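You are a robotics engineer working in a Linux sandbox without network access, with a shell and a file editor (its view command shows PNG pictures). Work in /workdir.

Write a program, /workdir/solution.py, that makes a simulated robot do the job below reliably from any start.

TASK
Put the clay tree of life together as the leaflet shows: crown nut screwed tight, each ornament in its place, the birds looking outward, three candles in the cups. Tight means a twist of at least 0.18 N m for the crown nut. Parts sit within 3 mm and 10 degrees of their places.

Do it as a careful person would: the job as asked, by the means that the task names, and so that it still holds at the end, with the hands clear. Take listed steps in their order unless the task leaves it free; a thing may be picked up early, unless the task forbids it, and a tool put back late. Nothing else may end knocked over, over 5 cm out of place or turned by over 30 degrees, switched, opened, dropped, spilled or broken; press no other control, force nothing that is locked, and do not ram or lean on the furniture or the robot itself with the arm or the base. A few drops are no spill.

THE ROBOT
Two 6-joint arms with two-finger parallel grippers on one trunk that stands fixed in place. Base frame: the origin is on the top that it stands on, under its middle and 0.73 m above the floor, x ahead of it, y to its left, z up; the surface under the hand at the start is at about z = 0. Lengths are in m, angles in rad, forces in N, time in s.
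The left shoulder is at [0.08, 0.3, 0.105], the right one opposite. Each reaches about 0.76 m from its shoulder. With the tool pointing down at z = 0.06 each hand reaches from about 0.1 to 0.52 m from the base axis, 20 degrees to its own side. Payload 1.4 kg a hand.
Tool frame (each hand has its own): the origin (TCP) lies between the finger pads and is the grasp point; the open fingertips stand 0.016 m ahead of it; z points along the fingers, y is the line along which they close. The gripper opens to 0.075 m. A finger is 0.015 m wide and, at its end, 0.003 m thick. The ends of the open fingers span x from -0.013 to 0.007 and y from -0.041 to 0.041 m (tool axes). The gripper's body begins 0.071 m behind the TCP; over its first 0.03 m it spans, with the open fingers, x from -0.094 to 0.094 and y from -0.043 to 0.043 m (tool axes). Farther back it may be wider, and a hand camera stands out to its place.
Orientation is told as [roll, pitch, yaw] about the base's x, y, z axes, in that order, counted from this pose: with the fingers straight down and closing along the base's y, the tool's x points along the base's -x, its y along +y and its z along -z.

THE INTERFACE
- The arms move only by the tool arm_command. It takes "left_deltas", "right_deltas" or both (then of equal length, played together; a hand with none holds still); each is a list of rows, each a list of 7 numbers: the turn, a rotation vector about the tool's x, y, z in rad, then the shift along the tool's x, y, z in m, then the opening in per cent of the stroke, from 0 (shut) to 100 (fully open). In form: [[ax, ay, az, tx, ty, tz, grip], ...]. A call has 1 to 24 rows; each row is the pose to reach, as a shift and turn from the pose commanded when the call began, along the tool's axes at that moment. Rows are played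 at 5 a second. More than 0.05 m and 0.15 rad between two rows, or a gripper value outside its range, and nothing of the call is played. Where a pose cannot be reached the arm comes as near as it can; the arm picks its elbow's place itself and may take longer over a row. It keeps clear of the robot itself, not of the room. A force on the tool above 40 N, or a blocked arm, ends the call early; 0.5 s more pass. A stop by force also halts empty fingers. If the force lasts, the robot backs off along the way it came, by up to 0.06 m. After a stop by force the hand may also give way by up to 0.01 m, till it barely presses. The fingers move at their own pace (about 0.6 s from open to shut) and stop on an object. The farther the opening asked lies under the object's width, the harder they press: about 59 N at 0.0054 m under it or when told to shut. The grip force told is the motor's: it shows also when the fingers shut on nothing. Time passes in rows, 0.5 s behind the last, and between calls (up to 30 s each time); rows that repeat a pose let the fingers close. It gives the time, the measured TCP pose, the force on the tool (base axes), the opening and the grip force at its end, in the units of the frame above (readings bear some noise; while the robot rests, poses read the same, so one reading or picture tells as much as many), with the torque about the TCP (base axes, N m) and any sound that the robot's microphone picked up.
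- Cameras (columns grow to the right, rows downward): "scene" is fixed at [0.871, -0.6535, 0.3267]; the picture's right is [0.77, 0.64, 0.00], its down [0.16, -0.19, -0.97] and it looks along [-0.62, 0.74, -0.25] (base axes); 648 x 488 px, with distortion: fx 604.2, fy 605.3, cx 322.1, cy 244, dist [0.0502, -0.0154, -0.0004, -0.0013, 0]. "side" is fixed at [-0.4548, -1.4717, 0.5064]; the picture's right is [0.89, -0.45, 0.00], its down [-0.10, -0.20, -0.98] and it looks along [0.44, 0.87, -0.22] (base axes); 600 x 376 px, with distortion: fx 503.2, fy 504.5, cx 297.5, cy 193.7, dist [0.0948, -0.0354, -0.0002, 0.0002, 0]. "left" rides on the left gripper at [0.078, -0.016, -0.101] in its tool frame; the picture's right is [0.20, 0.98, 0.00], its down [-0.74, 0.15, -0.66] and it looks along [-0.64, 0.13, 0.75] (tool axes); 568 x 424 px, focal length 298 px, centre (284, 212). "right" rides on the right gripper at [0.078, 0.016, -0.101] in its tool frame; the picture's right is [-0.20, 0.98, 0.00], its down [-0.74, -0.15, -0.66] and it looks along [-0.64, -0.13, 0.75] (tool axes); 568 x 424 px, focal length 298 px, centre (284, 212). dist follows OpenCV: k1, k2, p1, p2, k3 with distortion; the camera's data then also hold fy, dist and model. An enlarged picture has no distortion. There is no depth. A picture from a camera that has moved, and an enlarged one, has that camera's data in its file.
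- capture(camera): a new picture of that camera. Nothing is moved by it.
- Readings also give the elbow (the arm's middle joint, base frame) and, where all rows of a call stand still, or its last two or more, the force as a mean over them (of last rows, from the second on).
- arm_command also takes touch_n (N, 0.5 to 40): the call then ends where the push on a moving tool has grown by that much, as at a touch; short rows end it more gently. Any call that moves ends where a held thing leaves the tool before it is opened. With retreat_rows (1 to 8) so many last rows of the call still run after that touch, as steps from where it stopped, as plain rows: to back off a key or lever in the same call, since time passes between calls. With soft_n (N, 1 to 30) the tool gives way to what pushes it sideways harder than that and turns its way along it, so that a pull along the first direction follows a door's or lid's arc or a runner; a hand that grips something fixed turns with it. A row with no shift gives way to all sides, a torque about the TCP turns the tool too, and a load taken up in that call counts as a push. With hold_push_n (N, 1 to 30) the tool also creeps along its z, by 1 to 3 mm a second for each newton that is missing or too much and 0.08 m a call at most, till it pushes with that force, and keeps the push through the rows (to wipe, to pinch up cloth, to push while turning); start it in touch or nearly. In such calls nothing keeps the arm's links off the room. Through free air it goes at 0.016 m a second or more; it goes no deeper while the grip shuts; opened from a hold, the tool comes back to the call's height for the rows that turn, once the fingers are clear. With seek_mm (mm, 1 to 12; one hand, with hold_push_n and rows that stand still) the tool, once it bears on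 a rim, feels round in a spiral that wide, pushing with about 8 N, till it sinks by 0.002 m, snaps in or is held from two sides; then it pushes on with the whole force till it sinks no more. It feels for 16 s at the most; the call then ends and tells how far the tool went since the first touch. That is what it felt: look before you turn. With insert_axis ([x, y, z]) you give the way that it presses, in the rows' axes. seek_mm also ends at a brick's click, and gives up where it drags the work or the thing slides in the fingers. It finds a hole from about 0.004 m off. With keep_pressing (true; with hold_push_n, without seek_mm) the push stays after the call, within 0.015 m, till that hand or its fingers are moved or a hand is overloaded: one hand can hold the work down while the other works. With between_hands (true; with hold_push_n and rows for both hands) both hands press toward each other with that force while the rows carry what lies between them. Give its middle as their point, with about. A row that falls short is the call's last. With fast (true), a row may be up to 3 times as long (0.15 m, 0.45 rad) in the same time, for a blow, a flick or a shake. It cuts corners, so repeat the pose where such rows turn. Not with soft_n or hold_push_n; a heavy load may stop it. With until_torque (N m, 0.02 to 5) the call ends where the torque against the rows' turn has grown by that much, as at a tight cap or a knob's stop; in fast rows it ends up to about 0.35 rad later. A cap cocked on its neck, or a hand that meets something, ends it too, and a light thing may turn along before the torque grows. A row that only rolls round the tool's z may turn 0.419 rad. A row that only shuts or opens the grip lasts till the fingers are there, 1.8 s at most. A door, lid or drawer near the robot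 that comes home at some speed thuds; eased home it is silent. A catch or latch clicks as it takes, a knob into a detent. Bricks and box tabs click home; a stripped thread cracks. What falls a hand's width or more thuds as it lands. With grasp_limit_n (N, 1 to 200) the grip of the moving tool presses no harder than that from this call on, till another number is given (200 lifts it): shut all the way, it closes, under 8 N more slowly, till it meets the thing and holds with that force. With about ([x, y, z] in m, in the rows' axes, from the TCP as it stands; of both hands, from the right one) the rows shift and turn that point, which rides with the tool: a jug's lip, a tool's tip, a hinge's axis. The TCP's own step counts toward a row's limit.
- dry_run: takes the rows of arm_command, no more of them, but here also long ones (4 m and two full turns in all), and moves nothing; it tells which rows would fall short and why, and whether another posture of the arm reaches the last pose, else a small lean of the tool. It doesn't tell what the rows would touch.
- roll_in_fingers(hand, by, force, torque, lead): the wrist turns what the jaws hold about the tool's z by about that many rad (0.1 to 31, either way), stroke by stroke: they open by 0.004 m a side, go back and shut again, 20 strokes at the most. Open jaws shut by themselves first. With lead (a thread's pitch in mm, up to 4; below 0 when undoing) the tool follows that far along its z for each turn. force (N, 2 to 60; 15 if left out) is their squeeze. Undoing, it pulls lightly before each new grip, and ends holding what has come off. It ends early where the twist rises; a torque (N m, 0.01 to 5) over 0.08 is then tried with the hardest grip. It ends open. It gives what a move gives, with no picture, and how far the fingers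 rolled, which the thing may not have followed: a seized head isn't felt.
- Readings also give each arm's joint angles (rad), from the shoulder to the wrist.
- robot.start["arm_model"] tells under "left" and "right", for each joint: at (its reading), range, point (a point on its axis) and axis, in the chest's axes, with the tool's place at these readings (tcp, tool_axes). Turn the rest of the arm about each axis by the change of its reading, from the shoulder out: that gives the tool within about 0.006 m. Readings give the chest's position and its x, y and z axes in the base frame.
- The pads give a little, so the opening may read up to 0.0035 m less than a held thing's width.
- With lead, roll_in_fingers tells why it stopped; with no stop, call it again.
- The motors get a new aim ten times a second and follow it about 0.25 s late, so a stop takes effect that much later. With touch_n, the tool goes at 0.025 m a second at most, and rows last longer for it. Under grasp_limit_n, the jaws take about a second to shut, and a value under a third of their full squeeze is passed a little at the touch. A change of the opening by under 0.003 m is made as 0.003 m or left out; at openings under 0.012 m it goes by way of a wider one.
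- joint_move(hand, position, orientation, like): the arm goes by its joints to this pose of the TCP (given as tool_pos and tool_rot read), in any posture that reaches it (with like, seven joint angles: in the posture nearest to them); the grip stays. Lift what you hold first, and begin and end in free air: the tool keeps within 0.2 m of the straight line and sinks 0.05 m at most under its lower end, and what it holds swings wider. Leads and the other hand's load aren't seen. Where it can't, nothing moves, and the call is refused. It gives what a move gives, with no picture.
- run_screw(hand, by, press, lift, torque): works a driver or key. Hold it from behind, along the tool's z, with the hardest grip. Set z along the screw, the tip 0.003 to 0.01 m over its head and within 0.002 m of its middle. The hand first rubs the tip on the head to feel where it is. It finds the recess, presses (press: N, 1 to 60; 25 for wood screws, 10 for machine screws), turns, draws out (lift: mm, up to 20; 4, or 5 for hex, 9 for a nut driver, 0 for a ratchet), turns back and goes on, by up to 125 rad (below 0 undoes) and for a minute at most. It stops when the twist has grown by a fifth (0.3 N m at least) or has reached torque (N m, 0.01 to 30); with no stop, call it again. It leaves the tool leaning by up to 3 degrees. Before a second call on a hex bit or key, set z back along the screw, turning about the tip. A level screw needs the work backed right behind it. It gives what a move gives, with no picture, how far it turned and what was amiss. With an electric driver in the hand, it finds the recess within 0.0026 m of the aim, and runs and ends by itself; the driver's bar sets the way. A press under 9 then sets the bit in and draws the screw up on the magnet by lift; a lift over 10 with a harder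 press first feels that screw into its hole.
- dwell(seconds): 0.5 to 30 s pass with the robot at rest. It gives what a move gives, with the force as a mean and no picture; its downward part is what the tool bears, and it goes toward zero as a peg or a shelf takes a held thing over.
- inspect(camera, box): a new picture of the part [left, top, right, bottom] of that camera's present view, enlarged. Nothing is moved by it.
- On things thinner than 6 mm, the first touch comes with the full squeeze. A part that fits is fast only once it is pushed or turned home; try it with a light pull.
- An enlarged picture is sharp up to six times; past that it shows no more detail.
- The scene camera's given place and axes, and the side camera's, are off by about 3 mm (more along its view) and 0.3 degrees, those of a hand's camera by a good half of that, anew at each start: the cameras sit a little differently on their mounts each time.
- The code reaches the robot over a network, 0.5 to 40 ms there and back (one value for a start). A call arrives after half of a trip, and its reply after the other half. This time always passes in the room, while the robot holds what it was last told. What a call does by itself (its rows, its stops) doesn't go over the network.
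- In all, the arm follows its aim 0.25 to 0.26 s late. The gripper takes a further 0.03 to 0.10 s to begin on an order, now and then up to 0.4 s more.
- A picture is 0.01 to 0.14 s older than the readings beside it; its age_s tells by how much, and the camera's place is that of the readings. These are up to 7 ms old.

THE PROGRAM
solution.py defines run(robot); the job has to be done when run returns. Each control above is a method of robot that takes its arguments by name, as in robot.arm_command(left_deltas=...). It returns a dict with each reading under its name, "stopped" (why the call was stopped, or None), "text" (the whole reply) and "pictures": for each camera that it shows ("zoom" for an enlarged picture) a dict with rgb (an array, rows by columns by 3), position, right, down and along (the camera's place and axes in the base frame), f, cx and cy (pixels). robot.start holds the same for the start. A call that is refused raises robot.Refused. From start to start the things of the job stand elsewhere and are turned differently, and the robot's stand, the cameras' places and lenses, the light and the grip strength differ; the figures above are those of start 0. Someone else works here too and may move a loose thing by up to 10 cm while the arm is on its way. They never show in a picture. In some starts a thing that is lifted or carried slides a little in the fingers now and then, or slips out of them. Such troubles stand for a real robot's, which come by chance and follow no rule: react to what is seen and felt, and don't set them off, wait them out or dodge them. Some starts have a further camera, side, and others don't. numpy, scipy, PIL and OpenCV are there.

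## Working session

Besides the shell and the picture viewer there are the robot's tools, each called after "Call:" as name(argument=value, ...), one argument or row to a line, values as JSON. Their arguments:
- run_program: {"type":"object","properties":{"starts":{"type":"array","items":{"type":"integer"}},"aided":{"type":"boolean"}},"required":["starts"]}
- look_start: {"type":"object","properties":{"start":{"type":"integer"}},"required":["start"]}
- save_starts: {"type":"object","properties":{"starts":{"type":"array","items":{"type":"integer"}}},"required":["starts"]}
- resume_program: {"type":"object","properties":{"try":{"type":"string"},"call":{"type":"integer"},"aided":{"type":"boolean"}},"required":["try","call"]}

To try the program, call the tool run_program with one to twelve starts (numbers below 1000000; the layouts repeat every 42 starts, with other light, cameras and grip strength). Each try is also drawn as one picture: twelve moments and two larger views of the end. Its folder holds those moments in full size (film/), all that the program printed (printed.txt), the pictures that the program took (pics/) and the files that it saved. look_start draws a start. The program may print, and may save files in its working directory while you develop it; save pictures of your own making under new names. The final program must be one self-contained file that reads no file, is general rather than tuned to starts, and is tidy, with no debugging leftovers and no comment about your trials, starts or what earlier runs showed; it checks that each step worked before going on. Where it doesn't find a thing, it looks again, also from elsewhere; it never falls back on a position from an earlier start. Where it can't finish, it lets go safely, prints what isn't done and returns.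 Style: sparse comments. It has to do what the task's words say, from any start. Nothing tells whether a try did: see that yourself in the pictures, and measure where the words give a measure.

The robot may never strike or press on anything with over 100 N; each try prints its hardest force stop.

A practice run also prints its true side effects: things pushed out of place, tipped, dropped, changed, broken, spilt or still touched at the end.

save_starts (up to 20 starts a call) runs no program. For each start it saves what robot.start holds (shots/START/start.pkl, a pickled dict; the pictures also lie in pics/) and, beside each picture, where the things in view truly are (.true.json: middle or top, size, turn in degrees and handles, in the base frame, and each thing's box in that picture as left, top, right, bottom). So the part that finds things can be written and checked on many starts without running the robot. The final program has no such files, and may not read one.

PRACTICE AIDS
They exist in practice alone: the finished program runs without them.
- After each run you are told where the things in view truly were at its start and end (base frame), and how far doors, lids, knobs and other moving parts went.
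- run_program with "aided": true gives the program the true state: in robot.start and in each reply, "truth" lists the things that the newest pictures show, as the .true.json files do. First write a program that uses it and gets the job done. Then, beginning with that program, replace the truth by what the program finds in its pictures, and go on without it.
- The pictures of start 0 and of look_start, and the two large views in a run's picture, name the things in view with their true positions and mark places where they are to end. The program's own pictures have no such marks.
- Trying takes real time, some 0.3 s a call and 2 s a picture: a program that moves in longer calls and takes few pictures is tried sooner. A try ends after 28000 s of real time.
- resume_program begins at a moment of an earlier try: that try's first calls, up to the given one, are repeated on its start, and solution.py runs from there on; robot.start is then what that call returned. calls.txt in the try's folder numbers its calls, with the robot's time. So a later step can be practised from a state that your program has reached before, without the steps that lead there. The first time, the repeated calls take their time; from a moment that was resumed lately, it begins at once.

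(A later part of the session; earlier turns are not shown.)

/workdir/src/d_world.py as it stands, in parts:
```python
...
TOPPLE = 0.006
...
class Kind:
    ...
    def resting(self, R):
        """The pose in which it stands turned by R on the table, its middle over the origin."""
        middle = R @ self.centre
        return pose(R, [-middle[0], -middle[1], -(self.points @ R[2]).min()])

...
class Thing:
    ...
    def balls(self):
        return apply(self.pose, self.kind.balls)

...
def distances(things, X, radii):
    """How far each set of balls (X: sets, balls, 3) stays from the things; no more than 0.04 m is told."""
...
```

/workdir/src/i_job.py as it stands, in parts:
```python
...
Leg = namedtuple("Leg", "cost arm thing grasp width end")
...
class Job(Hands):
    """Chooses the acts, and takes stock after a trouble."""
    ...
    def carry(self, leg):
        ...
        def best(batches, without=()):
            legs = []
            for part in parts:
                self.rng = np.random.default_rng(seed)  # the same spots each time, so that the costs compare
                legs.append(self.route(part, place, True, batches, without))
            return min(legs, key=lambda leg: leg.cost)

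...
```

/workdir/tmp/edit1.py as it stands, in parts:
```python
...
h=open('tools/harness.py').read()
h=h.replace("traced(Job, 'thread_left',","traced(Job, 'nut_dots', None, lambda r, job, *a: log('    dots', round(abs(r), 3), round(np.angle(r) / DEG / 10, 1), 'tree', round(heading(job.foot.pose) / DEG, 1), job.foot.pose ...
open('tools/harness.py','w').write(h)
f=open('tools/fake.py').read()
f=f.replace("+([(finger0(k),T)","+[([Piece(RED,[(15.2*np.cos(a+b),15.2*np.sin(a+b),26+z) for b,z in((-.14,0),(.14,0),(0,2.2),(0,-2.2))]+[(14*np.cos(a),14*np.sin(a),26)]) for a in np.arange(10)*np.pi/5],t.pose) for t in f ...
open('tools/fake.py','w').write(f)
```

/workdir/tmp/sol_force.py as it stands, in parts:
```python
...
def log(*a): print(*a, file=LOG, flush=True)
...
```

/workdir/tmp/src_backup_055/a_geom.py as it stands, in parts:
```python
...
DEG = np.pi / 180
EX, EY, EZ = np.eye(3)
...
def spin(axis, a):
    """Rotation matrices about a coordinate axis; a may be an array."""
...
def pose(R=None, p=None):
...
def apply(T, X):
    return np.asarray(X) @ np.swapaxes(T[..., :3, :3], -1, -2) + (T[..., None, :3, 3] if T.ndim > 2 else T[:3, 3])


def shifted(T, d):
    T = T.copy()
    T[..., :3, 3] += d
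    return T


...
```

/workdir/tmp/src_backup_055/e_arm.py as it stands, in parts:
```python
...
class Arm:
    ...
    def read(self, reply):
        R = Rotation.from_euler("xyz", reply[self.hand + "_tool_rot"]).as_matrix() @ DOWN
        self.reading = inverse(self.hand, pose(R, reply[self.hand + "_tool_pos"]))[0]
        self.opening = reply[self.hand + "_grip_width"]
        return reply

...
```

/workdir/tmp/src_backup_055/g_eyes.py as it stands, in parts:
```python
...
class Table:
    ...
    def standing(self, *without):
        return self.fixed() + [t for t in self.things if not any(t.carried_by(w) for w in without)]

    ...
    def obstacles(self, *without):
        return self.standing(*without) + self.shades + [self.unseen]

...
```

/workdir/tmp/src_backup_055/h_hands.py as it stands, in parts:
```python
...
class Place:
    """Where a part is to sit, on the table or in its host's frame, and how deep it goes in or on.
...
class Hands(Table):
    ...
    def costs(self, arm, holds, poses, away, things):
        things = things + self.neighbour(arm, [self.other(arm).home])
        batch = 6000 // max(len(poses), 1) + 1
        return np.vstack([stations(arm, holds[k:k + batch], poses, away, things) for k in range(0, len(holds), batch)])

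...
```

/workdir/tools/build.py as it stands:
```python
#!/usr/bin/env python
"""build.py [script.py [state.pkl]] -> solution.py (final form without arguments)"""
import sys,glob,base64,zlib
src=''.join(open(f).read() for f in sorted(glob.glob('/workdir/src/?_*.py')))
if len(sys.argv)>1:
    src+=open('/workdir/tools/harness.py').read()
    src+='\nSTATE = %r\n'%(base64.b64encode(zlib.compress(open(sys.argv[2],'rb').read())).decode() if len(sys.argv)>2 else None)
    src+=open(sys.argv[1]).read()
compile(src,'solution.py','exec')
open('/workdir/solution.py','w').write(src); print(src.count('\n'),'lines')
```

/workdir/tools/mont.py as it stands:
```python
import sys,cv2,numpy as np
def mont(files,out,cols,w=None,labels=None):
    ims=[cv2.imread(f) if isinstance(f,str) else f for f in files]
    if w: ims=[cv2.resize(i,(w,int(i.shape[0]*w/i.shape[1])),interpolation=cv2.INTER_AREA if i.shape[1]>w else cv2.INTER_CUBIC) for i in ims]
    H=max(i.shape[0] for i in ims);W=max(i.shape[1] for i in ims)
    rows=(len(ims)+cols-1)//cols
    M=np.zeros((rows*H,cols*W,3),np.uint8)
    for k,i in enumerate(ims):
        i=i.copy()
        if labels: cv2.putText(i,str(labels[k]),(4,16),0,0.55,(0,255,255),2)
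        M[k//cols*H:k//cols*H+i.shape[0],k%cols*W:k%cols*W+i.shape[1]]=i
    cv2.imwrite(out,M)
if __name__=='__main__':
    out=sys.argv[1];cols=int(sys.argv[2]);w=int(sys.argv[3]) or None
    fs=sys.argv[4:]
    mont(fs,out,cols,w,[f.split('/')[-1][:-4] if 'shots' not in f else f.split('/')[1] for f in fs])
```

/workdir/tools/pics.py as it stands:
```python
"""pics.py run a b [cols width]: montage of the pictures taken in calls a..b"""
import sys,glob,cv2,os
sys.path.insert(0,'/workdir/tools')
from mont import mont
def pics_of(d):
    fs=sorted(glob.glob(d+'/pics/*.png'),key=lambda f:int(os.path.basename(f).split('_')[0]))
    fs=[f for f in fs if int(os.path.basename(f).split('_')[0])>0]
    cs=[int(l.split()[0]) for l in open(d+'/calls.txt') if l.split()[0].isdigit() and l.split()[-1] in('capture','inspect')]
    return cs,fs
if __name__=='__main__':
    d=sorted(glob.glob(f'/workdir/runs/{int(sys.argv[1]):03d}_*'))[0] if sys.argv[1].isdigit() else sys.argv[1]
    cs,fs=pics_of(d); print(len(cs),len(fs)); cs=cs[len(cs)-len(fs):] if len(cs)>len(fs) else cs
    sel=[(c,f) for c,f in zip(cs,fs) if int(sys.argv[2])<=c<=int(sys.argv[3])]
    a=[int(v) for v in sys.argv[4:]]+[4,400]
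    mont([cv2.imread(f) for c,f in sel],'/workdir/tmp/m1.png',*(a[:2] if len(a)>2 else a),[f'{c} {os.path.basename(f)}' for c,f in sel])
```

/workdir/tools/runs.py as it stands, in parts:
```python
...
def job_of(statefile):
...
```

Call:
run_program(
  starts=[3051,3057,3062,3077,3079],
  aided=true,
)

```text
start 3051: the program ran to its end; ended at 955 s after 644 calls; force stops 0; side effects: none; picture: runs/057_start3051/film.png
truly, at the start (base frame, m): tree foot middle [0.43, -0.186, 0.075], turned -89.0 degrees; long bough middle [0.484, 0.167, 0.031], turned 80.0 degrees; trunk bead middle [0.215, -0.16, 0.018], turned -68.0 degrees; short bough middle [0.45, -0.471, 0.021], turned 81.0 degrees; clay cactus middle [0.426, -0.023, 0.026], turned -128.0 degrees; clay pomegranate middle [0.151, -0.144, 0.02], turned -6.0 degrees; clay flower middle [0.162, 0.086, 0.016], turned -132.0 degrees; clay bird middle [0.139, 0.151, 0.007], turned 139.0 degrees; clay bird middle [0.212, 0.242, 0.007], turned -144.0 degrees; clay flower middle [0.352, 0.241, 0.016], turned 106.0 degrees; clay cactus middle [0.605, -0.002, 0.026], turned 143.0 degrees; clay pomegranate middle [0.173, -0.262, 0.02], turned -83.0 degrees; purple candle middle [0.3, -0.202, 0.034], turned 154.0 degrees; purple candle middle [0.398, -0.331, 0.034], turned 147.0 degrees; purple candle middle [0.318, -0.613, 0.034], turned 81.0 degrees; crown nut middle [0.245, -0.355, 0.017], turned 115.0 degrees
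truly, at the end (base frame, m): tree foot middle [0.352, -0.145, 0.075], turned -105.0 degrees; long bough middle [0.352, -0.145, 0.081], turned 77.0 degrees; trunk bead middle [0.352, -0.146, 0.094], turned -38.0 degrees; short bough middle [0.352, -0.145, 0.133], turned 74.0 degrees; clay cactus middle [0.401, -0.122, 0.047], turned -164.0 degrees; clay pomegranate middle [0.322, -0.1, 0.041], turned 18.0 degrees; clay flower middle [0.332, -0.234, 0.085], turned -149.0 degrees; clay bird middle [0.139, 0.151, 0.007], turned 139.0 degrees; clay bird middle [0.212, 0.242, 0.007], turned -144.0 degrees; clay flower middle [0.371, -0.058, 0.085], turned 30.0 degrees; clay cactus middle [0.382, -0.191, 0.047], turned -150.0 degrees; clay pomegranate middle [0.303, -0.17, 0.041], turned 93.0 degrees; purple candle middle [0.19, -0.018, 0.034], turned -160.0 degrees; purple candle middle [0.398, -0.331, 0.034], turned 147.0 degrees; purple candle middle [0.318, -0.613, 0.034], turned 81.0 degrees; crown nut middle [0.245, -0.355, 0.017], turned 115.0 degrees
short bough: the short bough is not where it was
Not done: crown nut, teal bird, yellow bird, top candle, left candle, right candle, tightening the crown nut
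[call 644 t 955 real 1190] pics 270

start 3057: the program ran to its end; ended at 1493 s after 879 calls; force stops 0; side effects: none; picture: runs/057_start3057/film.png
truly, at the start (base frame, m): tree foot middle [0.329, 0.032, 0.075], turned 179.0 degrees; long bough middle [0.475, 0.309, 0.031], turned -98.0 degrees; trunk bead middle [0.196, 0.073, 0.018], turned -64.0 degrees; short bough middle [0.45, -0.159, 0.021], turned 128.0 degrees; clay cactus middle [0.395, 0.175, 0.026], turned -56.0 degrees; clay pomegranate middle [0.138, 0.285, 0.012], turned -168.0 degrees; clay flower middle [0.421, 0.373, 0.016], turned 100.0 degrees; clay bird middle [0.165, -0.002, 0.007], turned -1.0 degrees; clay bird middle [0.185, 0.368, 0.007], turned -85.0 degrees; clay flower middle [0.127, 0.079, 0.016], turned -57.0 degrees; clay cactus middle [0.446, 0.205, 0.021], turned -114.0 degrees; clay pomegranate middle [0.465, -0.056, 0.02], turned -148.0 degrees; purple candle middle [0.392, -0.39, 0.034], turned 171.0 degrees; purple candle middle [0.42, -0.314, 0.034], turned 109.0 degrees; purple candle middle [0.342, -0.094, 0.034], turned -17.0 degrees; crown nut middle [0.227, -0.386, 0.017], turned 86.0 degrees
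truly, at the end (base frame, m): tree foot middle [0.287, 0.005, 0.075], turned -104.0 degrees; long bough middle [0.286, 0.005, 0.081], turned 77.0 degrees; trunk bead middle [0.286, 0.005, 0.094], turned -100.0 degrees; short bough middle [0.287, 0.005, 0.133], turned 76.0 degrees; clay cactus middle [0.335, 0.031, 0.047], turned -15.0 degrees; clay pomegranate middle [0.238, -0.019, 0.041], turned -13.0 degrees; clay flower middle [0.267, -0.082, 0.085], turned -105.0 degrees; clay bird middle [0.165, -0.002, 0.007], turned -1.0 degrees; clay bird middle [0.185, 0.368, 0.007], turned -85.0 degrees; clay flower middle [0.305, 0.093, 0.085], turned -88.0 degrees; clay cactus middle [0.318, -0.039, 0.047], turned -155.0 degrees; clay pomegranate middle [0.256, 0.05, 0.041], turned -135.0 degrees; purple candle middle [0.392, -0.39, 0.034], turned 171.0 degrees; purple candle middle [0.151, 0.136, 0.034], turned -150.0 degrees; purple candle middle [0.342, -0.094, 0.034], turned -17.0 degrees; crown nut middle [0.227, -0.386, 0.017], turned 86.0 degrees
back right cactus: the cactus left the fingers
back right cactus: the fingers did not close as they should
back right cactus: the cactus has moved
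orange flower: the orange flower is not where it was
Not done: crown nut, teal bird, yellow bird, top candle, left candle, right candle, tightening the crown nut
[call 879 t 1493 real 1858] pics 393

start 3062: the program ran to its end; ended at 773 s after 564 calls; force stops 0; side effects: none; picture: runs/057_start3062/film.png
truly, at the start (base frame, m): tree foot middle [0.301, -0.07, 0.075], turned -118.0 degrees; long bough middle [0.45, 0.116, 0.031], turned 88.0 degrees; trunk bead middle [0.35, -0.294, 0.018], turned 97.0 degrees; short bough middle [0.428, -0.412, 0.021], turned 0.0 degrees; clay cactus middle [0.206, 0.211, 0.012], turned -91.0 degrees; clay pomegranate middle [0.392, 0.141, 0.02], turned 50.0 degrees; clay flower middle [0.474, 0.336, 0.016], turned 143.0 degrees; clay bird middle [0.094, 0.173, 0.007], turned -81.0 degrees; clay bird middle [0.128, 0.098, 0.007], turned -116.0 degrees; clay flower middle [0.169, 0.236, 0.016], turned -163.0 degrees; clay cactus middle [0.535, 0.109, 0.026], turned 11.0 degrees; clay pomegranate middle [0.183, 0.085, 0.02], turned -11.0 degrees; purple candle middle [0.501, -0.281, 0.034], turned -164.0 degrees; purple candle middle [0.232, -0.198, 0.034], turned -126.0 degrees; purple candle middle [0.222, -0.473, 0.034], turned -12.0 degrees; crown nut middle [0.453, -0.202, 0.017], turned -125.0 degrees
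truly, at the end (base frame, m): tree foot middle [0.332, -0.037, 0.075], turned -89.0 degrees; long bough middle [0.332, -0.037, 0.081], turned 95.0 degrees; trunk bead middle [0.332, -0.037, 0.094], turned 176.0 degrees; short bough middle [0.332, -0.036, 0.133], turned 87.0 degrees; clay cactus middle [0.374, -0.072, 0.047], turned -101.0 degrees; clay pomegranate middle [0.292, -0.073, 0.041], turned 71.0 degrees; clay flower middle [0.34, -0.126, 0.085], turned 65.0 degrees; clay bird middle [0.094, 0.173, 0.007], turned -81.0 degrees; clay bird middle [0.128, 0.098, 0.007], turned -116.0 degrees; clay flower middle [0.325, 0.053, 0.085], turned 95.0 degrees; clay cactus middle [0.372, 0.0, 0.047], turned -88.0 degrees; clay pomegranate middle [0.291, -0.001, 0.041], turned -27.0 degrees; purple candle middle [0.501, -0.281, 0.034], turned -164.0 degrees; purple candle middle [0.232, -0.198, 0.034], turned -126.0 degrees; purple candle middle [0.222, -0.473, 0.034], turned -12.0 degrees; crown nut middle [0.453, -0.202, 0.017], turned -125.0 degrees
Not done: crown nut, teal bird, yellow bird, top candle, left candle, right candle, tightening the crown nut
[call 564 t 772 real 993] pics 254

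start 3077: the program ran to its end; ended at 769 s after 543 calls; force stops 0; side effects: none; picture: runs/057_start3077/film.png
truly, at the start (base frame, m): tree foot middle [0.31, -0.065, 0.075], turned -2.0 degrees; long bough middle [0.491, 0.147, 0.031], turned -91.0 degrees; trunk bead middle [0.409, -0.327, 0.018], turned -160.0 degrees; short bough middle [0.475, -0.283, 0.021], turned -96.0 degrees; clay cactus middle [0.16, 0.012, 0.026], turned -116.0 degrees; clay pomegranate middle [0.636, 0.157, 0.02], turned -155.0 degrees; clay flower middle [0.155, 0.202, 0.016], turned -52.0 degrees; clay bird middle [0.429, 0.2, 0.007], turned -88.0 degrees; clay bird middle [0.198, 0.199, 0.007], turned 101.0 degrees; clay flower middle [0.132, 0.09, 0.016], turned 101.0 degrees; clay cactus middle [0.432, 0.082, 0.026], turned -74.0 degrees; clay pomegranate middle [0.451, -0.041, 0.02], turned 23.0 degrees; purple candle middle [0.387, -0.392, 0.034], turned 142.0 degrees; purple candle middle [0.465, -0.395, 0.034], turned -176.0 degrees; purple candle middle [0.328, -0.182, 0.034], turned -85.0 degrees; crown nut middle [0.188, -0.106, 0.017], turned 134.0 degrees
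truly, at the end (base frame, m): tree foot middle [0.297, -0.046, 0.075], turned 75.0 degrees; long bough middle [0.297, -0.046, 0.081], turned -106.0 degrees; trunk bead middle [0.297, -0.047, 0.094], turned -66.0 degrees; short bough middle [0.298, -0.046, 0.133], turned -104.0 degrees; clay cactus middle [0.346, -0.022, 0.047], turned -179.0 degrees; clay pomegranate middle [0.249, -0.07, 0.041], turned -136.0 degrees; clay flower middle [0.273, -0.133, 0.085], turned -16.0 degrees; clay bird middle [0.429, 0.2, 0.007], turned -88.0 degrees; clay bird middle [0.198, 0.199, 0.007], turned 101.0 degrees; clay flower middle [0.323, 0.039, 0.085], turned 59.0 degrees; clay cactus middle [0.328, -0.091, 0.047], turned 38.0 degrees; clay pomegranate middle [0.267, -0.001, 0.041], turned 67.0 degrees; purple candle middle [0.387, -0.392, 0.034], turned 142.0 degrees; purple candle middle [0.465, -0.395, 0.034], turned -176.0 degrees; purple candle middle [0.328, -0.182, 0.034], turned -85.0 degrees; crown nut middle [0.188, -0.106, 0.017], turned 134.0 degrees
Not done: crown nut, teal bird, yellow bird, top candle, left candle, right candle, tightening the crown nut
[call 543 t 769 real 1019] pics 228

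start 3079: the program ran to its end; ended at 914 s after 627 calls; force stops 0; side effects: none; picture: runs/057_start3079/film.png
truly, at the start (base frame, m): tree foot middle [0.341, -0.344, 0.075], turned -103.0 degrees; long bough middle [0.463, 0.021, 0.031], turned 87.0 degrees; trunk bead middle [0.09, -0.574, 0.018], turned 141.0 degrees; short bough middle [0.491, -0.468, 0.021], turned -103.0 degrees; clay cactus middle [0.111, 0.106, 0.026], turned 8.0 degrees; clay pomegranate middle [0.166, -0.077, 0.02], turned -77.0 degrees; clay flower middle [0.143, -0.143, 0.016], turned 40.0 degrees; clay bird middle [0.382, 0.012, 0.007], turned 25.0 degrees; clay bird middle [0.389, -0.071, 0.007], turned 87.0 degrees; clay flower middle [0.192, 0.038, 0.016], turned 88.0 degrees; clay cactus middle [0.084, -0.095, 0.026], turned 179.0 degrees; clay pomegranate middle [0.123, -0.023, 0.02], turned 166.0 degrees; purple candle middle [0.419, -0.493, 0.034], turned -108.0 degrees; purple candle middle [0.431, -0.208, 0.034], turned 46.0 degrees; purple candle middle [0.208, -0.623, 0.034], turned 170.0 degrees; crown nut middle [0.489, -0.233, 0.017], turned -128.0 degrees
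truly, at the end (base frame, m): tree foot middle [0.344, -0.241, 0.075], turned -120.0 degrees; long bough middle [0.344, -0.241, 0.081], turned 61.0 degrees; trunk bead middle [0.343, -0.241, 0.094], turned -97.0 degrees; short bough middle [0.344, -0.242, 0.133], turned -120.0 degrees; clay cactus middle [0.397, -0.23, 0.047], turned -30.0 degrees; clay pomegranate middle [0.291, -0.252, 0.041], turned -116.0 degrees; clay flower middle [0.3, -0.32, 0.085], turned 76.0 degrees; clay bird middle [0.382, 0.012, 0.007], turned 25.0 degrees; clay bird middle [0.152, -0.021, 0.007], turned 143.0 degrees; clay flower middle [0.387, -0.163, 0.085], turned 59.0 degrees; clay cactus middle [0.361, -0.292, 0.047], turned 135.0 degrees; clay pomegranate middle [0.326, -0.19, 0.041], turned -169.0 degrees; purple candle middle [0.419, -0.493, 0.034], turned -108.0 degrees; purple candle middle [0.285, 0.135, 0.034], turned 96.0 degrees; purple candle middle [0.208, -0.623, 0.034], turned 170.0 degrees; crown nut middle [0.489, -0.233, 0.017], turned -128.0 degrees
front left pomegranate: the pomegranate is not where it was
Not done: crown nut, teal bird, yellow bird, top candle, left candle, right candle, tightening the crown nut
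[call 627 t 914 real 1153] pics 283
```

```bash
cd /workdir; for d in runs/057_*; do echo $d; grep -n "carry\|!!" $d/log.txt | sed -n '/TOPPLE long/,$p' | grep -v "carry \(pink\|orange\) flower.*flower \[" | sed 's/000000000[0-9]*//; s/\[call \([0-9]*\).*/c\1/' | cut -c1-170; done
```

```text
runs/057_start3051
284:  !! TOPPLE long bough 1.2
285:  carry long bough [459.7 141.1  31.4] tilt 0 left cost 1.16 w 7.0 in part 10 on table 10 -> free spot [485.3 142.4  18.1] c337
304:  carry long bough [484.4 138.6  31.4] tilt 0 right cost 2.03 w 7.0 in part 40 on table 40 -> long bough [ 369.1 -145.4   50.5] c366
413:  carry bead [ 230.9 -163.5   18. ] tilt 0 right cost 1.16 w 34.0 in part 20 on table 20 -> bead [ 368.9 -145.4   76.3] c485
445:  !! TOPPLE short bough 5.0
446:  carry short bough [ 468.3 -471.4   20.8] tilt 0 right cost 4.97 w 14.7 in part 40 on table 40 -> free spot [ 448.  -454.5   21.1] c514
465:  carry short bough [ 436.8 -478.1   17.9] tilt 90 right cost 10.95 w 28.0 in part 91 on table 15 -> free spot [ 203.5 -146.    19. ] c540
484:  carry short bough [ 220.4 -161.1   17.9] tilt 90 left cost 10.13 w 28.0 in part 92 on table 30 -> free spot [356.6 242.8  19. ] c566
503:  carry short bough [355.1 272.6  17.9] tilt 90 left cost 3.36 w 14.7 in part 60 on table 30 -> short bough [ 368.9 -145.4  112.2] c590
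505:  !! TROUBLE Trouble the short bough is not where it was ['carry', 'take', '__enter__', 'hand_at', 'locate'] c593
518:  carry short bough [445.4 260.5  17.9] tilt 90 left cost 3.93 w 14.7 in part 60 on table 30 -> short bough [ 368.9 -145.4  112.2] c608
runs/057_start3057
334:  !! TOPPLE long bough 1.6
335:  carry long bough [477.6 304.6  31.4] tilt 0 left cost 1.61 w 7.0 in part 10 on table 10 -> free spot [503.  270.9  18.1] c601
356:  carry long bough [499.2 269.6  31.4] tilt 0 left cost 2.8 w 7.0 in part 30 on table 30 -> long bough [287.    3.2  50.5] c627
427:  !! TROUBLE Trouble the orange flower is not where it was ['carry', 'take', '__enter__', 'hand_at', 'locate'] c697
437:  carry orange flower [422.3 370.7  17.7] tilt 180 left cost 11.53 w 30.0 in part 150 on table 30 -> free spot [ 215.4 -230.2   28.3] c710
488:  carry bead [196.2  72.1  18. ] tilt 0 left cost 2.17 w 34.0 in part 30 on table 30 -> bead [285.3   4.5  76.3] c765
530:  !! TOPPLE short bough 3.7
531:  carry short bough [ 448.3 -161.2   20.8] tilt 0 right cost 3.71 w 14.7 in part 40 on table 40 -> free spot [ 412.7 -142.5   21.1] c803
549:  carry candle [ 418.6 -316.2   34. ] tilt 0 right cost 2.62 w 18. in part 20 on table 20 -> free spot [152.9 139.    0. ] c826
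563:  carry short bough [ 421.  -168.1   17.9] tilt 91 right cost 3.85 w 14.7 in part 60 on table 31 -> short bough [288.5   3.7 112.2] c844
runs/057_start3062
273:  !! TOPPLE long bough 1.2
274:  carry long bough [446.5 103.5  31.4] tilt 0 left cost 1.24 w 7.0 in part 20 on table 20 -> free spot [472.1 132.   18.1] c313
305:  carry long bough [451.7 139.9  31.4] tilt 0 left cost 4.08 w 7.0 in part 20 on table 20 -> free spot [469.8 113.5   0. ] c355
319:  carry long bough [468.2 116.9  31.4] tilt 0 right cost 1.73 w 7.0 in part 40 on table 40 -> long bough [323.1 -48.4  50.5] c372
426:  carry bead [ 336.4 -305.5   18. ] tilt 0 right cost 1.16 w 34.0 in part 20 on table 20 -> bead [323.1 -48.4  76.3] c477
458:  !! TOPPLE short bough 3.8
459:  carry short bough [ 411.6 -425.    20.8] tilt 0 right cost 3.79 w 14.7 in part 40 on table 40 -> free spot [ 411.9 -375.5   21.1] c507
477:  carry short bough [ 413.6 -401.2   17.9] tilt 90 right cost 4.14 w 14.7 in part 60 on table 30 -> short bough [323.1 -48.4 112.2] c533
runs/057_start3077
220:  !! TOPPLE long bough 1.4
221:  carry long bough [492.6 141.8  31.4] tilt 0 left cost 1.4 w 7.0 in part 20 on table 20 -> free spot [518.3 141.3  18.1] c248
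244:  carry long bough [512.2 146.2  31.4] tilt 0 right cost 1.96 w 7.0 in part 50 on table 50 -> long bough [298.6 -51.1  50.5] c285
362:  carry bead [ 407.1 -331.1   18. ] tilt 0 right cost 1.43 w 34.0 in part 30 on table 30 -> bead [299.  -50.1  76.3] c404
393:  !! TOPPLE short bough 4.1
394:  carry short bough [ 473.9 -288.5   20.8] tilt 0 right cost 4.08 w 14.7 in part 40 on table 40 -> free spot [ 434.7 -305.7   21.1] c435
413:  carry short bough [ 449.  -283.9   17.9] tilt 90 right cost 10.13 w 26. in part 91 on table 15 -> free spot [440.3 -82.   19. ] c461
431:  carry short bough [461.7 -65.5  17.9] tilt 90 right cost 11.16 w 28.0 in part 92 on table 15 -> free spot [ 434.2 -197.3   19. ] c482
450:  carry short bough [ 429.5 -225.6   17.9] tilt 90 right cost 4.51 w 14.7 in part 60 on table 30 -> short bough [296.8 -50.9 112.2] c510
runs/057_start3079
287:  !! TOPPLE long bough 1.2
288:  carry long bough [453.7  22.5  31.4] tilt 0 left cost 1.2 w 7.0 in part 30 on table 30 -> free spot [479.3  -8.9  18.1] c338
309:  carry yellow bird [378.7 -64.3   7.2] tilt 90 right cost 8.4 w 24.0 in part 76 on table 15 -> free spot [153.2   2.5   7.2] c370
321:   !! STOP 383 stopped in row 5 (right hand): the force on the tool changed by as much as was asked; the commanded pose now lies on the row's line, as far along as th
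328:  carry long bough [467.   -3.   31.4] tilt 0 right cost 1.94 w 7.0 in part 30 on table 30 -> long bough [ 334.  -239.4   50.5] c394
427:  carry bead [  79.4 -572.3   18. ] tilt 0 right cost 1.53 w 34.0 in part 20 on table 20 -> bead [ 333.9 -239.    76.3] c494
457:  !! TOPPLE short bough 4.5
458:  carry short bough [ 482.5 -465.3   20.8] tilt 0 right cost 4.47 w 14.7 in part 40 on table 40 -> free spot [ 441.5 -481.4   21.1] c525
477:  carry short bough [ 458.8 -460.4   17.9] tilt 90 right cost 11.0 w 16.0 in part 75 on table 15 -> free spot [ 144.8 -164.6   19. ] c550
496:  carry short bough [ 172.  -157.3   17.9] tilt 91 right cost 10.01 w 26. in part 90 on table 15 -> free spot [ 160.4 -188.3   19. ] c573
515:  carry short bough [ 174.7 -163.4   18. ] tilt 90 right cost 4.77 w 14.7 in part 60 on table 30 -> short bough [ 333.9 -239.   112.2] c595
```

```bash
cd /workdir && cat > tmp/topple2.py <<'EOF'

def plan_topple(job, thing, rng):
    kind = thing.kind; best = (np.inf,); things = job.obstacles(thing)
    spots = np.array([pose(spin(2, rng.uniform(0, 7)), [rng.uniform(0.2, 0.52), rng.uniform(-0.35, 0.35), 0]) @ shifted(kind.resting(spin(0, 80 * DEG)), 0.005 * EZ) for _ in range(3000)])
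    spots = spots[distances(job.standing(thing), apply(spots, kind.balls[::3]), 0.0) > 0.025][:60]
    poses = (spots[:, None] @ kind.copies).reshape(-1, 4, 4)
    for arm in job.arms:
        holds = kind.spares
        take = job.costs(arm, holds, thing.pose @ kind.copies, 0.025 * EZ, things) + np.array([h.awkward for h in holds])[:, None]
        total = take[:, :, None] + job.costs(arm, holds, poses, 0.025 * EZ, things)[:, None] + rng.uniform(0, 2, len(poses))
        g, c, k = np.unravel_index(np.argmin(total), total.shape)
        if total[g, c, k] < best[0]: best = (total[g, c, k], arm, thing, kind.copies[c] @ holds[g].grasp, holds[g].width, Place('free spot', kind, poses[k]))
    return Leg(*best) if len(best) > 1 else None
_fill0 = Job.fill; TOPPLED = Counter(); RNG = np.random.default_rng(1); _route0 = Job.route
def route(job, thing, place, direct, batches, without=()):
    if thing.kind.spares and thing.pose[2, 2] < 0.9 and TOPPLED['n'] == 1:
        direct = False
        if batches == 0: return _route0(job, thing, place, False, 0, without)
    return _route0(job, thing, place, direct, batches, without)
Job.route = route
def fill(job, place):
    if place.name == 'pink flower':
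        job.reviewed = True; return
    if place.name == 'long bough':
        thing = next((t for t in job.things if t.kind is place.kind), None)
        if thing and thing.pose[2, 2] > 0.9 and TOPPLED['n'] < 2:
            TOPPLED['n'] += 1; leg = plan_topple(job, thing, RNG); log('  !! TOPPLE', leg and round(leg.cost, 1))
            if leg: return job.carry(leg)
    return _fill0(job, place)
Job.fill = fill
EOF
cat > tmp/t74.py <<'EOF'
exec(open('tools/dev.py').read()); exec(open('tools/runs.py').read())
exec(open('tmp/topple2.py').read().split('_fill0')[0])
for d in sorted(glob.glob('runs/057_*')):
    f=sorted(glob.glob(d+'/state_*_fill_long_bough.pkl'))[0]
    job=job_of(f); leg=plan_topple(job,[t for t in job.things if t.kind.name=='long bough'][0],np.random.default_rng(1))
    print(f,leg and (round(leg.cost,1),leg.arm.hand,round(leg.width*1e3),leg.end.pose[:3,3]*1e3,leg.end.pose[:3,2]),flush=True)
EOF
python tmp/t74.py | sed 's/np.float64//g'; python tools/build.py tmp/topple2.py runs/057_start3077/state_0248_fill_long_bough.pkl
```

```text
runs/057_start3051/state_0366_fill_long_bough.pkl ((2.9), 'left', 36, array([248.71, 368.91,  21.71]), array([ 0.59, -0.79,  0.17]))
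runs/057_start3057/state_0627_fill_long_bough.pkl ((4.7), 'left', 36, array([536.97, 275.07,  21.71]), array([-0.61,  0.77,  0.17]))
runs/057_start3062/state_0355_fill_long_bough.pkl None
runs/057_start3077/state_0285_fill_long_bough.pkl ((3.2), 'left', 36, array([507.27, 363.84,  21.71]), array([-0.28, -0.94,  0.17]))
runs/057_start3079/state_0370_fill_long_bough.pkl ((2.4), 'left', 36, array([287.63, 371.54,  21.71]), array([-0.02, -0.98,  0.17]))Traceback (most recent call last):
  File "/workdir/tools/build.py", line 7, in <module>
    src+='\nSTATE = %r\n'%(base64.b64encode(zlib.compress(open(sys.argv[2],'rb').read())).decode() if len(sys.argv)>2 else None)
                                                          ~~~~^^^^^^^^^^^^^^^^^^
FileNotFoundError: [Errno 2] No such file or directory: 'runs/057_start3077/state_0248_fill_long_bough.pkl'
```

```bash
cd /workdir && python tools/build.py tmp/topple2.py runs/057_start3077/state_0285_fill_long_bough.pkl
```

```text
2770 lines
```

Call:
resume_program(
  try="057_start3077",
  call=285,
)

```text
start 3077: the program ran to its end; ended at 594 s after 133 calls; force stops 0; side effects: none; picture: runs/058_start3077/film.png
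truly, at the start (base frame, m): tree foot middle [0.31, -0.065, 0.075], turned -2.0 degrees; long bough middle [0.491, 0.147, 0.031], turned -91.0 degrees; trunk bead middle [0.409, -0.327, 0.018], turned -160.0 degrees; short bough middle [0.475, -0.283, 0.021], turned -96.0 degrees; clay cactus middle [0.16, 0.012, 0.026], turned -116.0 degrees; clay pomegranate middle [0.636, 0.157, 0.02], turned -155.0 degrees; clay flower middle [0.155, 0.202, 0.016], turned -52.0 degrees; clay bird middle [0.429, 0.2, 0.007], turned -88.0 degrees; clay bird middle [0.198, 0.199, 0.007], turned 101.0 degrees; clay flower middle [0.132, 0.09, 0.016], turned 101.0 degrees; clay cactus middle [0.432, 0.082, 0.026], turned -74.0 degrees; clay pomegranate middle [0.451, -0.041, 0.02], turned 23.0 degrees; purple candle middle [0.387, -0.392, 0.034], turned 142.0 degrees; purple candle middle [0.465, -0.395, 0.034], turned -176.0 degrees; purple candle middle [0.328, -0.182, 0.034], turned -85.0 degrees; crown nut middle [0.188, -0.106, 0.017], turned 134.0 degrees
truly, at the end (base frame, m): tree foot middle [0.297, -0.046, 0.075], turned 76.0 degrees; long bough middle [0.297, -0.046, 0.081], turned -104.0 degrees; trunk bead middle [0.409, -0.327, 0.018], turned -160.0 degrees; short bough middle [0.475, -0.283, 0.021], turned -96.0 degrees; clay cactus middle [0.345, -0.022, 0.047], turned -179.0 degrees; clay pomegranate middle [0.249, -0.071, 0.041], turned -136.0 degrees; clay flower middle [0.155, 0.202, 0.016], turned -52.0 degrees; clay bird middle [0.429, 0.2, 0.007], turned -88.0 degrees; clay bird middle [0.198, 0.199, 0.007], turned 101.0 degrees; clay flower middle [0.132, 0.09, 0.016], turned 101.0 degrees; clay cactus middle [0.327, -0.091, 0.047], turned 38.0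 degrees; clay pomegranate middle [0.266, -0.001, 0.041], turned 67.0 degrees; purple candle middle [0.387, -0.392, 0.034], turned 142.0 degrees; purple candle middle [0.465, -0.395, 0.034], turned -176.0 degrees; purple candle middle [0.328, -0.182, 0.034], turned -85.0 degrees; crown nut middle [0.188, -0.106, 0.017], turned 134.0 degrees
Not done: pink flower, orange flower, bead, short bough, crown nut, teal bird, yellow bird, top candle, left candle, right candle, tightening the crown nut
[call 418 t 594 real 614] pics 54
```

```bash
cd /workdir; grep -v "anchored\|follow_host" runs/058_start3077/log.txt | sed 's/000000000[0-9]*//; s/\[call \([0-9]*\).*/c\1/' | cut -c1-150
```

```text
  !! TOPPLE 3.2
  carry long bough [512.2 146.2  31.4] tilt 0 left cost 3.2 w 36.2 in part 45 on table 45 -> free spot [507.3 363.8  21.7] c287
       locate long bough 1 0.69 deg [-0.1  0.2 -0.4] mm [-0.7 -0.9 -0.2] d1 c290
       locate long bough 2 0.68 deg [-0.   0.2 -0. ] mm [0.4 0.3 0.2] d2 c292
       locate long bough 2 0.67 deg [ 0.   0.1 -0.1] mm [ 0.3  0.1 -0. ] d3 c294
    pinch 36.2 -> 35.8 58.2
    bear 25.0 off [-5.3  2.1 -5.2] tilt 1.5 F [1.7, -0.3, -3.2] w 35.8
       fit_load long bough 1 0.63 deg [ 0.3  0.7 -0.3] mm [-0.5  0.3  0.4] d4 c298
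       fit_load long bough 1 0.65 deg [ 0.2  0.4 -0.3] mm [-0.4  0.2  0.3] d5 c298
    set_down c298
       fit_load long bough 1 0.75 deg [ 0.2 -0.2 -0.1] mm [ 0.  -0.4  0.3] d6 c301
       fit_load long bough 1 0.75 deg [ 0.1 -0.2 -0. ] mm [ 0.  -0.4  0.3] d7 c301
    bear 7.0 off [-0.2  0.1 -0.3] tilt 0.2 F [-1.4, 0.7, -1.6] w 35.8
    search c306
      8 rec1 long bough 0.17 [452.6 345.   17.4] tilt 85 low -2.6
      9 rec1 long bough 0.32 [535.5 338.2  31.2] tilt 172 low -3.4
      10 rec1 long bough 0.75 [496.6 333.5  17.2] tilt 91 low -0.6
      11 rec1 long bough 0.71 [496.6 333.5  17.2] tilt 91 low -0.6
      12 rec2 long bough 0.74 [496.6 333.   17.6] tilt 91 low -0.2
      13 rec2 long bough 0.73 [496.6 333.   17.5] tilt 91 low -0.2
   searched: missing [] unsure [] c315
FILL long bough c315
  carry long bough [496.6 333.   17.7] tilt 91 left cost 5.46 w 36.2 in part 60 on table 31 -> free spot [450.3  -9.6   4.3] c315
       locate long bough 1 0.78 deg [-0.  -0.1 -0.3] mm [ 1.4 -1.7 -1.5] d14 c317
       locate long bough 2 0.75 deg [ 0.3 -0.   0.2] mm [-1.   2.5 -0.6] d15 c319
       locate long bough 2 0.74 deg [-0.2  0.1  0.1] mm [-0.1 -0.2  0. ] d16 c323
    pinch 36.2 -> 35.8 57.8
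    bear 25.0 off [-1.6 -1.7 -7.4] tilt 1.1 F [0.4, 0.4, -2.6] w 35.8
       fit_load long bough 1 0.76 deg [-0.3  0.1 -0. ] mm [0.3 0.3 0.3] d17 c327
       fit_load long bough 1 0.76 deg [-0.3  0.  -0. ] mm [0.3 0.3 0.2] d18 c327
    set_down c327
       fit_load long bough 1 0.71 deg [-0.1 -0.2 -0.2] mm [-0.1 -0.1  0.2] d19 c330
       fit_load long bough 1 0.71 deg [-0.1 -0.2 -0.2] mm [-0.1 -0.1  0.2] d20 c330
    bear 7.0 off [ 0.2 -0.5  0.4] tilt 0.2 F [0.3, -0.1, -0.7] w 35.8
    search c335
      21 rec1 long bough 0.23 [444.9 -55.7  31.4] tilt 5 low -9.4
      22 rec1 long bough 0.65 [447.6 -10.1  31.6] tilt 1 low 0.1
      23 rec2 long bough 0.23 [444.3 -56.3   8.9] tilt 167 low -23.2
      24 rec2 long bough 0.34 [454.6 -13.5  -3.4] tilt 161 low -45.7
      25 rec1 long bough 0.24 [ 441.9 -106.5   31.4] tilt 0 low -0.1
      26 rec1 long bough 0.59 [450.3 -10.9  31.4] tilt 0 low 0.0
      27 rec2 long bough 0.41 [452.  -13.6  25.6] tilt 1 low -5.9
      28 rec2 long bough 0.63 [450.2 -11.4  32.4] tilt 0 low 0.9
   searched: missing [] unsure [] c345
  !! TOPPLE 2.8
  carry long bough [450.2 -11.4  31.4] tilt 0 left cost 2.77 w 36.2 in part 45 on table 45 -> free spot [532.7 319.2  21.7] c345
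       locate long bough 1 0.7 deg [-0.2 -0.2 -0.5] mm [-0.5  0.1  1.3] d29 c348
       locate long bough 2 0.65 deg [0.1 0.  0.3] mm [ 0.8  1.6 -0.8] d30 c350
       locate long bough 2 0.65 deg [ 0.1  0.6 -0. ] mm [ 0.4  0.4 -0.4] d31 c353
    pinch 36.2 -> 35.8 58.0
    bear 25.0 off [-3.6  3.4 -7. ] tilt 1.3 F [-0.1, 1.1, -2.9] w 35.8
       fit_load long bough 1 0.67 deg [ 0.1  1.  -0.2] mm [1.3 0.3 0.5] d32 c356
       fit_load long bough 1 0.66 deg [0.1 0.4 0. ] mm [1.2 0.3 0.5] d33 c356
    set_down c356
       fit_load long bough 1 0.73 deg [ 0.7 -0.2 -0. ] mm [-0.1 -0.3 -0.1] d34 c360
       fit_load long bough 1 0.74 deg [ 0.5 -0.1 -0. ] mm [-0.1 -0.2 -0.1] d35 c360
    bear 7.0 off [ 0.1 -1.3 -0.3] tilt 0.1 F [0.4, -0.3, -2.0] w 35.8
    search c364
      36 rec1 long bough 0.72 [516.9 288.7  17.6] tilt 90 low -0.4
      37 rec1 long bough 0.69 [516.9 288.8  17.6] tilt 90 low -0.3
      38 rec2 long bough 0.72 [517.5 288.7  17.3] tilt 90 low -0.7
      39 rec2 long bough 0.67 [517.6 288.6  17.5] tilt 90 low -0.5
   searched: missing [] unsure [] c370
FILL long bough c370
  carry long bough [517.5 288.7  18. ] tilt 90 left cost 2.73 w 36.2 in part 60 on table 30 -> long bough [298.6 -51.1  50.5] c370
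       locate long bough 1 0.76 deg [ 0.8 -0.4  0. ] mm [-0.6  2.1 -1.7] d40 c372
       locate long bough 2 0.75 deg [ 0.3 -0.1  0. ] mm [-0.1  0.3 -0.3] d41 c375
       locate long bough 2 0.73 deg [0.1 0.  0. ] mm [-0.3 -0.2 -0.1] d42 c377
    pinch 36.2 -> 36.0 57.9
    bear 25.0 off [-0.2  0.  -4.8] tilt 0.2 F [-0.3, -0.7, -3.7] w 36.0
       fit_load long bough 1 0.75 deg [0.2 0.1 0.1] mm [0.3 0.  0.1] d43 c380
       fit_load long bough 1 0.75 deg [0.2 0.1 0.1] mm [0.3 0.  0.1] d44 c380
    insert c380
    post 2 [ -82.8 -216.6   86. ] own [-124.4   66.4   36.4] c384
       fit_load long bough 2 0.58 deg [-0.5 -0.7  0.2] mm [-0.3 -1.2  0. ] d45 c386
    bear 102.0 off [-0.6  2.9 -2. ] tilt 0.5 F [-0.2, -0.7, -0.4] w 36.0
       fit_load long bough 1 0.73 deg [ 0.1  0.5 -0.2] mm [-0.9  0.4  0.4] d49 c393
       fit_load long bough 1 0.73 deg [ 0.1  0.5 -0.3] mm [-0.7  0.3  0.4] d50 c393
    bear 100.5 off [-0.   0.6  0. ] tilt 0.1 F [0.9, -1.5, -0.7] w 36.0
    descend c394
    bear 93.5 off [ 0.2 -1.2  2. ] tilt 0.2 F [0.9, 0.1, -0.8] w 36.0
       fit_load long bough 2 0.54 deg [-0.1 -0.2 -0.5] mm [0.8 1.1 0.6] d51 c397
    bear 81.5 off [ 2.  -0.6  2.8] tilt 0.6 F [0.6, 0.5, -1.8] w 36.0
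    bear -1.0 off [ 1.2 -1.9  2.4] tilt 1.2 F [1.0, 0.7, 0.4] w 36.0
       sits long bough 2 0.62 deg [-0.1  0.2  7.3] mm [-0.1 -0.   0.7] d53 c403
STRAIGHTEN long bough c403
    stroke left w 7.0 tilt 40 by -7
       locate long bough 1 0.74 deg [ 0.1 -0.4 -0.1] mm [ 0.  -1.5  0.8] d55 c406
       locate long bough 2 0.56 deg [-0.   0.5 -0.2] mm [-1.8 -1.4 -0.1] d56 c408
       locate long bough 2 0.6 deg [0.4 0.1 0.2] mm [ 0.4  0.2 -1. ] d57 c411
    pinch 7.0 -> 6.8 17.3
    swivel -7 off [ 1.7  0.7 -0.2] F [-1.9, -0.1, 0.1] T [0.09, -0.03, 0.07] z 83.6
       sits long bough 1 0.72 deg [ 0.1 -0.4 -1.2] mm [0.3 0.7 0.9] d58 c417
```

```bash
cd /workdir && rm -rf tmp/src_backup_058 && cp -r src tmp/src_backup_058 && python tools/build.py && cp solution.py tmp/final_059.py && awk 'length>140' solution.py | wc -l; grep -c "open(\|pickle\|truth\|imwrite\|TOPPLED\|log(" solution.py; diff tmp/final_056.py solution.py
```

```text
2618 lines
0
0
817c817
<     halfway lays serve to right it by stages when it is upside down."""
---
>     halfway lays serve to right it by stages. Spares are holds that are used only when it has fallen over."""
819c819,820
<     def __init__(self, name, shape, colour=None, cell=1.0, copies=1, holds=(), rests=(0,), leans=(), rolls=(0,), pinned=False, squeeze=25):
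---
>     def __init__(self, name, shape, colour=None, cell=1.0, copies=1, holds=(), spares=(), rests=(0,), leans=(), rolls=(0,),
>                  pinned=False, squeeze=25):
837a839
>         self.halfway += [(self.resting(spin(0, tilt * DEG)), self.rests[0], 0.5) for tilt in (-17, 17) * 2 if spares]
841c843
<         self.holds = [h for h in holds if self.closes(h)]
---
>         self.holds, self.spares = list(filter(self.closes, holds)), list(filter(self.closes, spares))
849c851
<         skin, found = apply(T, self.field.skin), []
---
>         skin, found = apply(T, self.field.skin), list(self.spares)
910c912
<     flat = [s * t for s in (-1, 1) for t in (50, 60, 70, 80, 90, 100)]
---
>     flat, slanted = ([s * t for s in (-1, 1) for t in tilts] for tilts in (range(50, 101, 10), (45, 52, 60, 70)))
919c921,922
<              holds=grips((48, 0, 31), 7, steep, (4,)) + grips((-48, 0, 31), 7, steep, (4,), ease=0.4)),
---
>              holds=grips((48, 0, 31), 7, steep, (4,)) + grips((-48, 0, 31), 7, steep, (4,), ease=0.4),
>              spares=grips((48, 0, 31), 36.2, slanted, (8,), across(0)) + grips((90, 0, 27), 14.7, slanted, (8,), across(0), 0.5)),
2294c2297
<         put[:, len(kind.holds):] = np.inf
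---
>         put[:, len(kind.holds + kind.spares):] = np.inf
```

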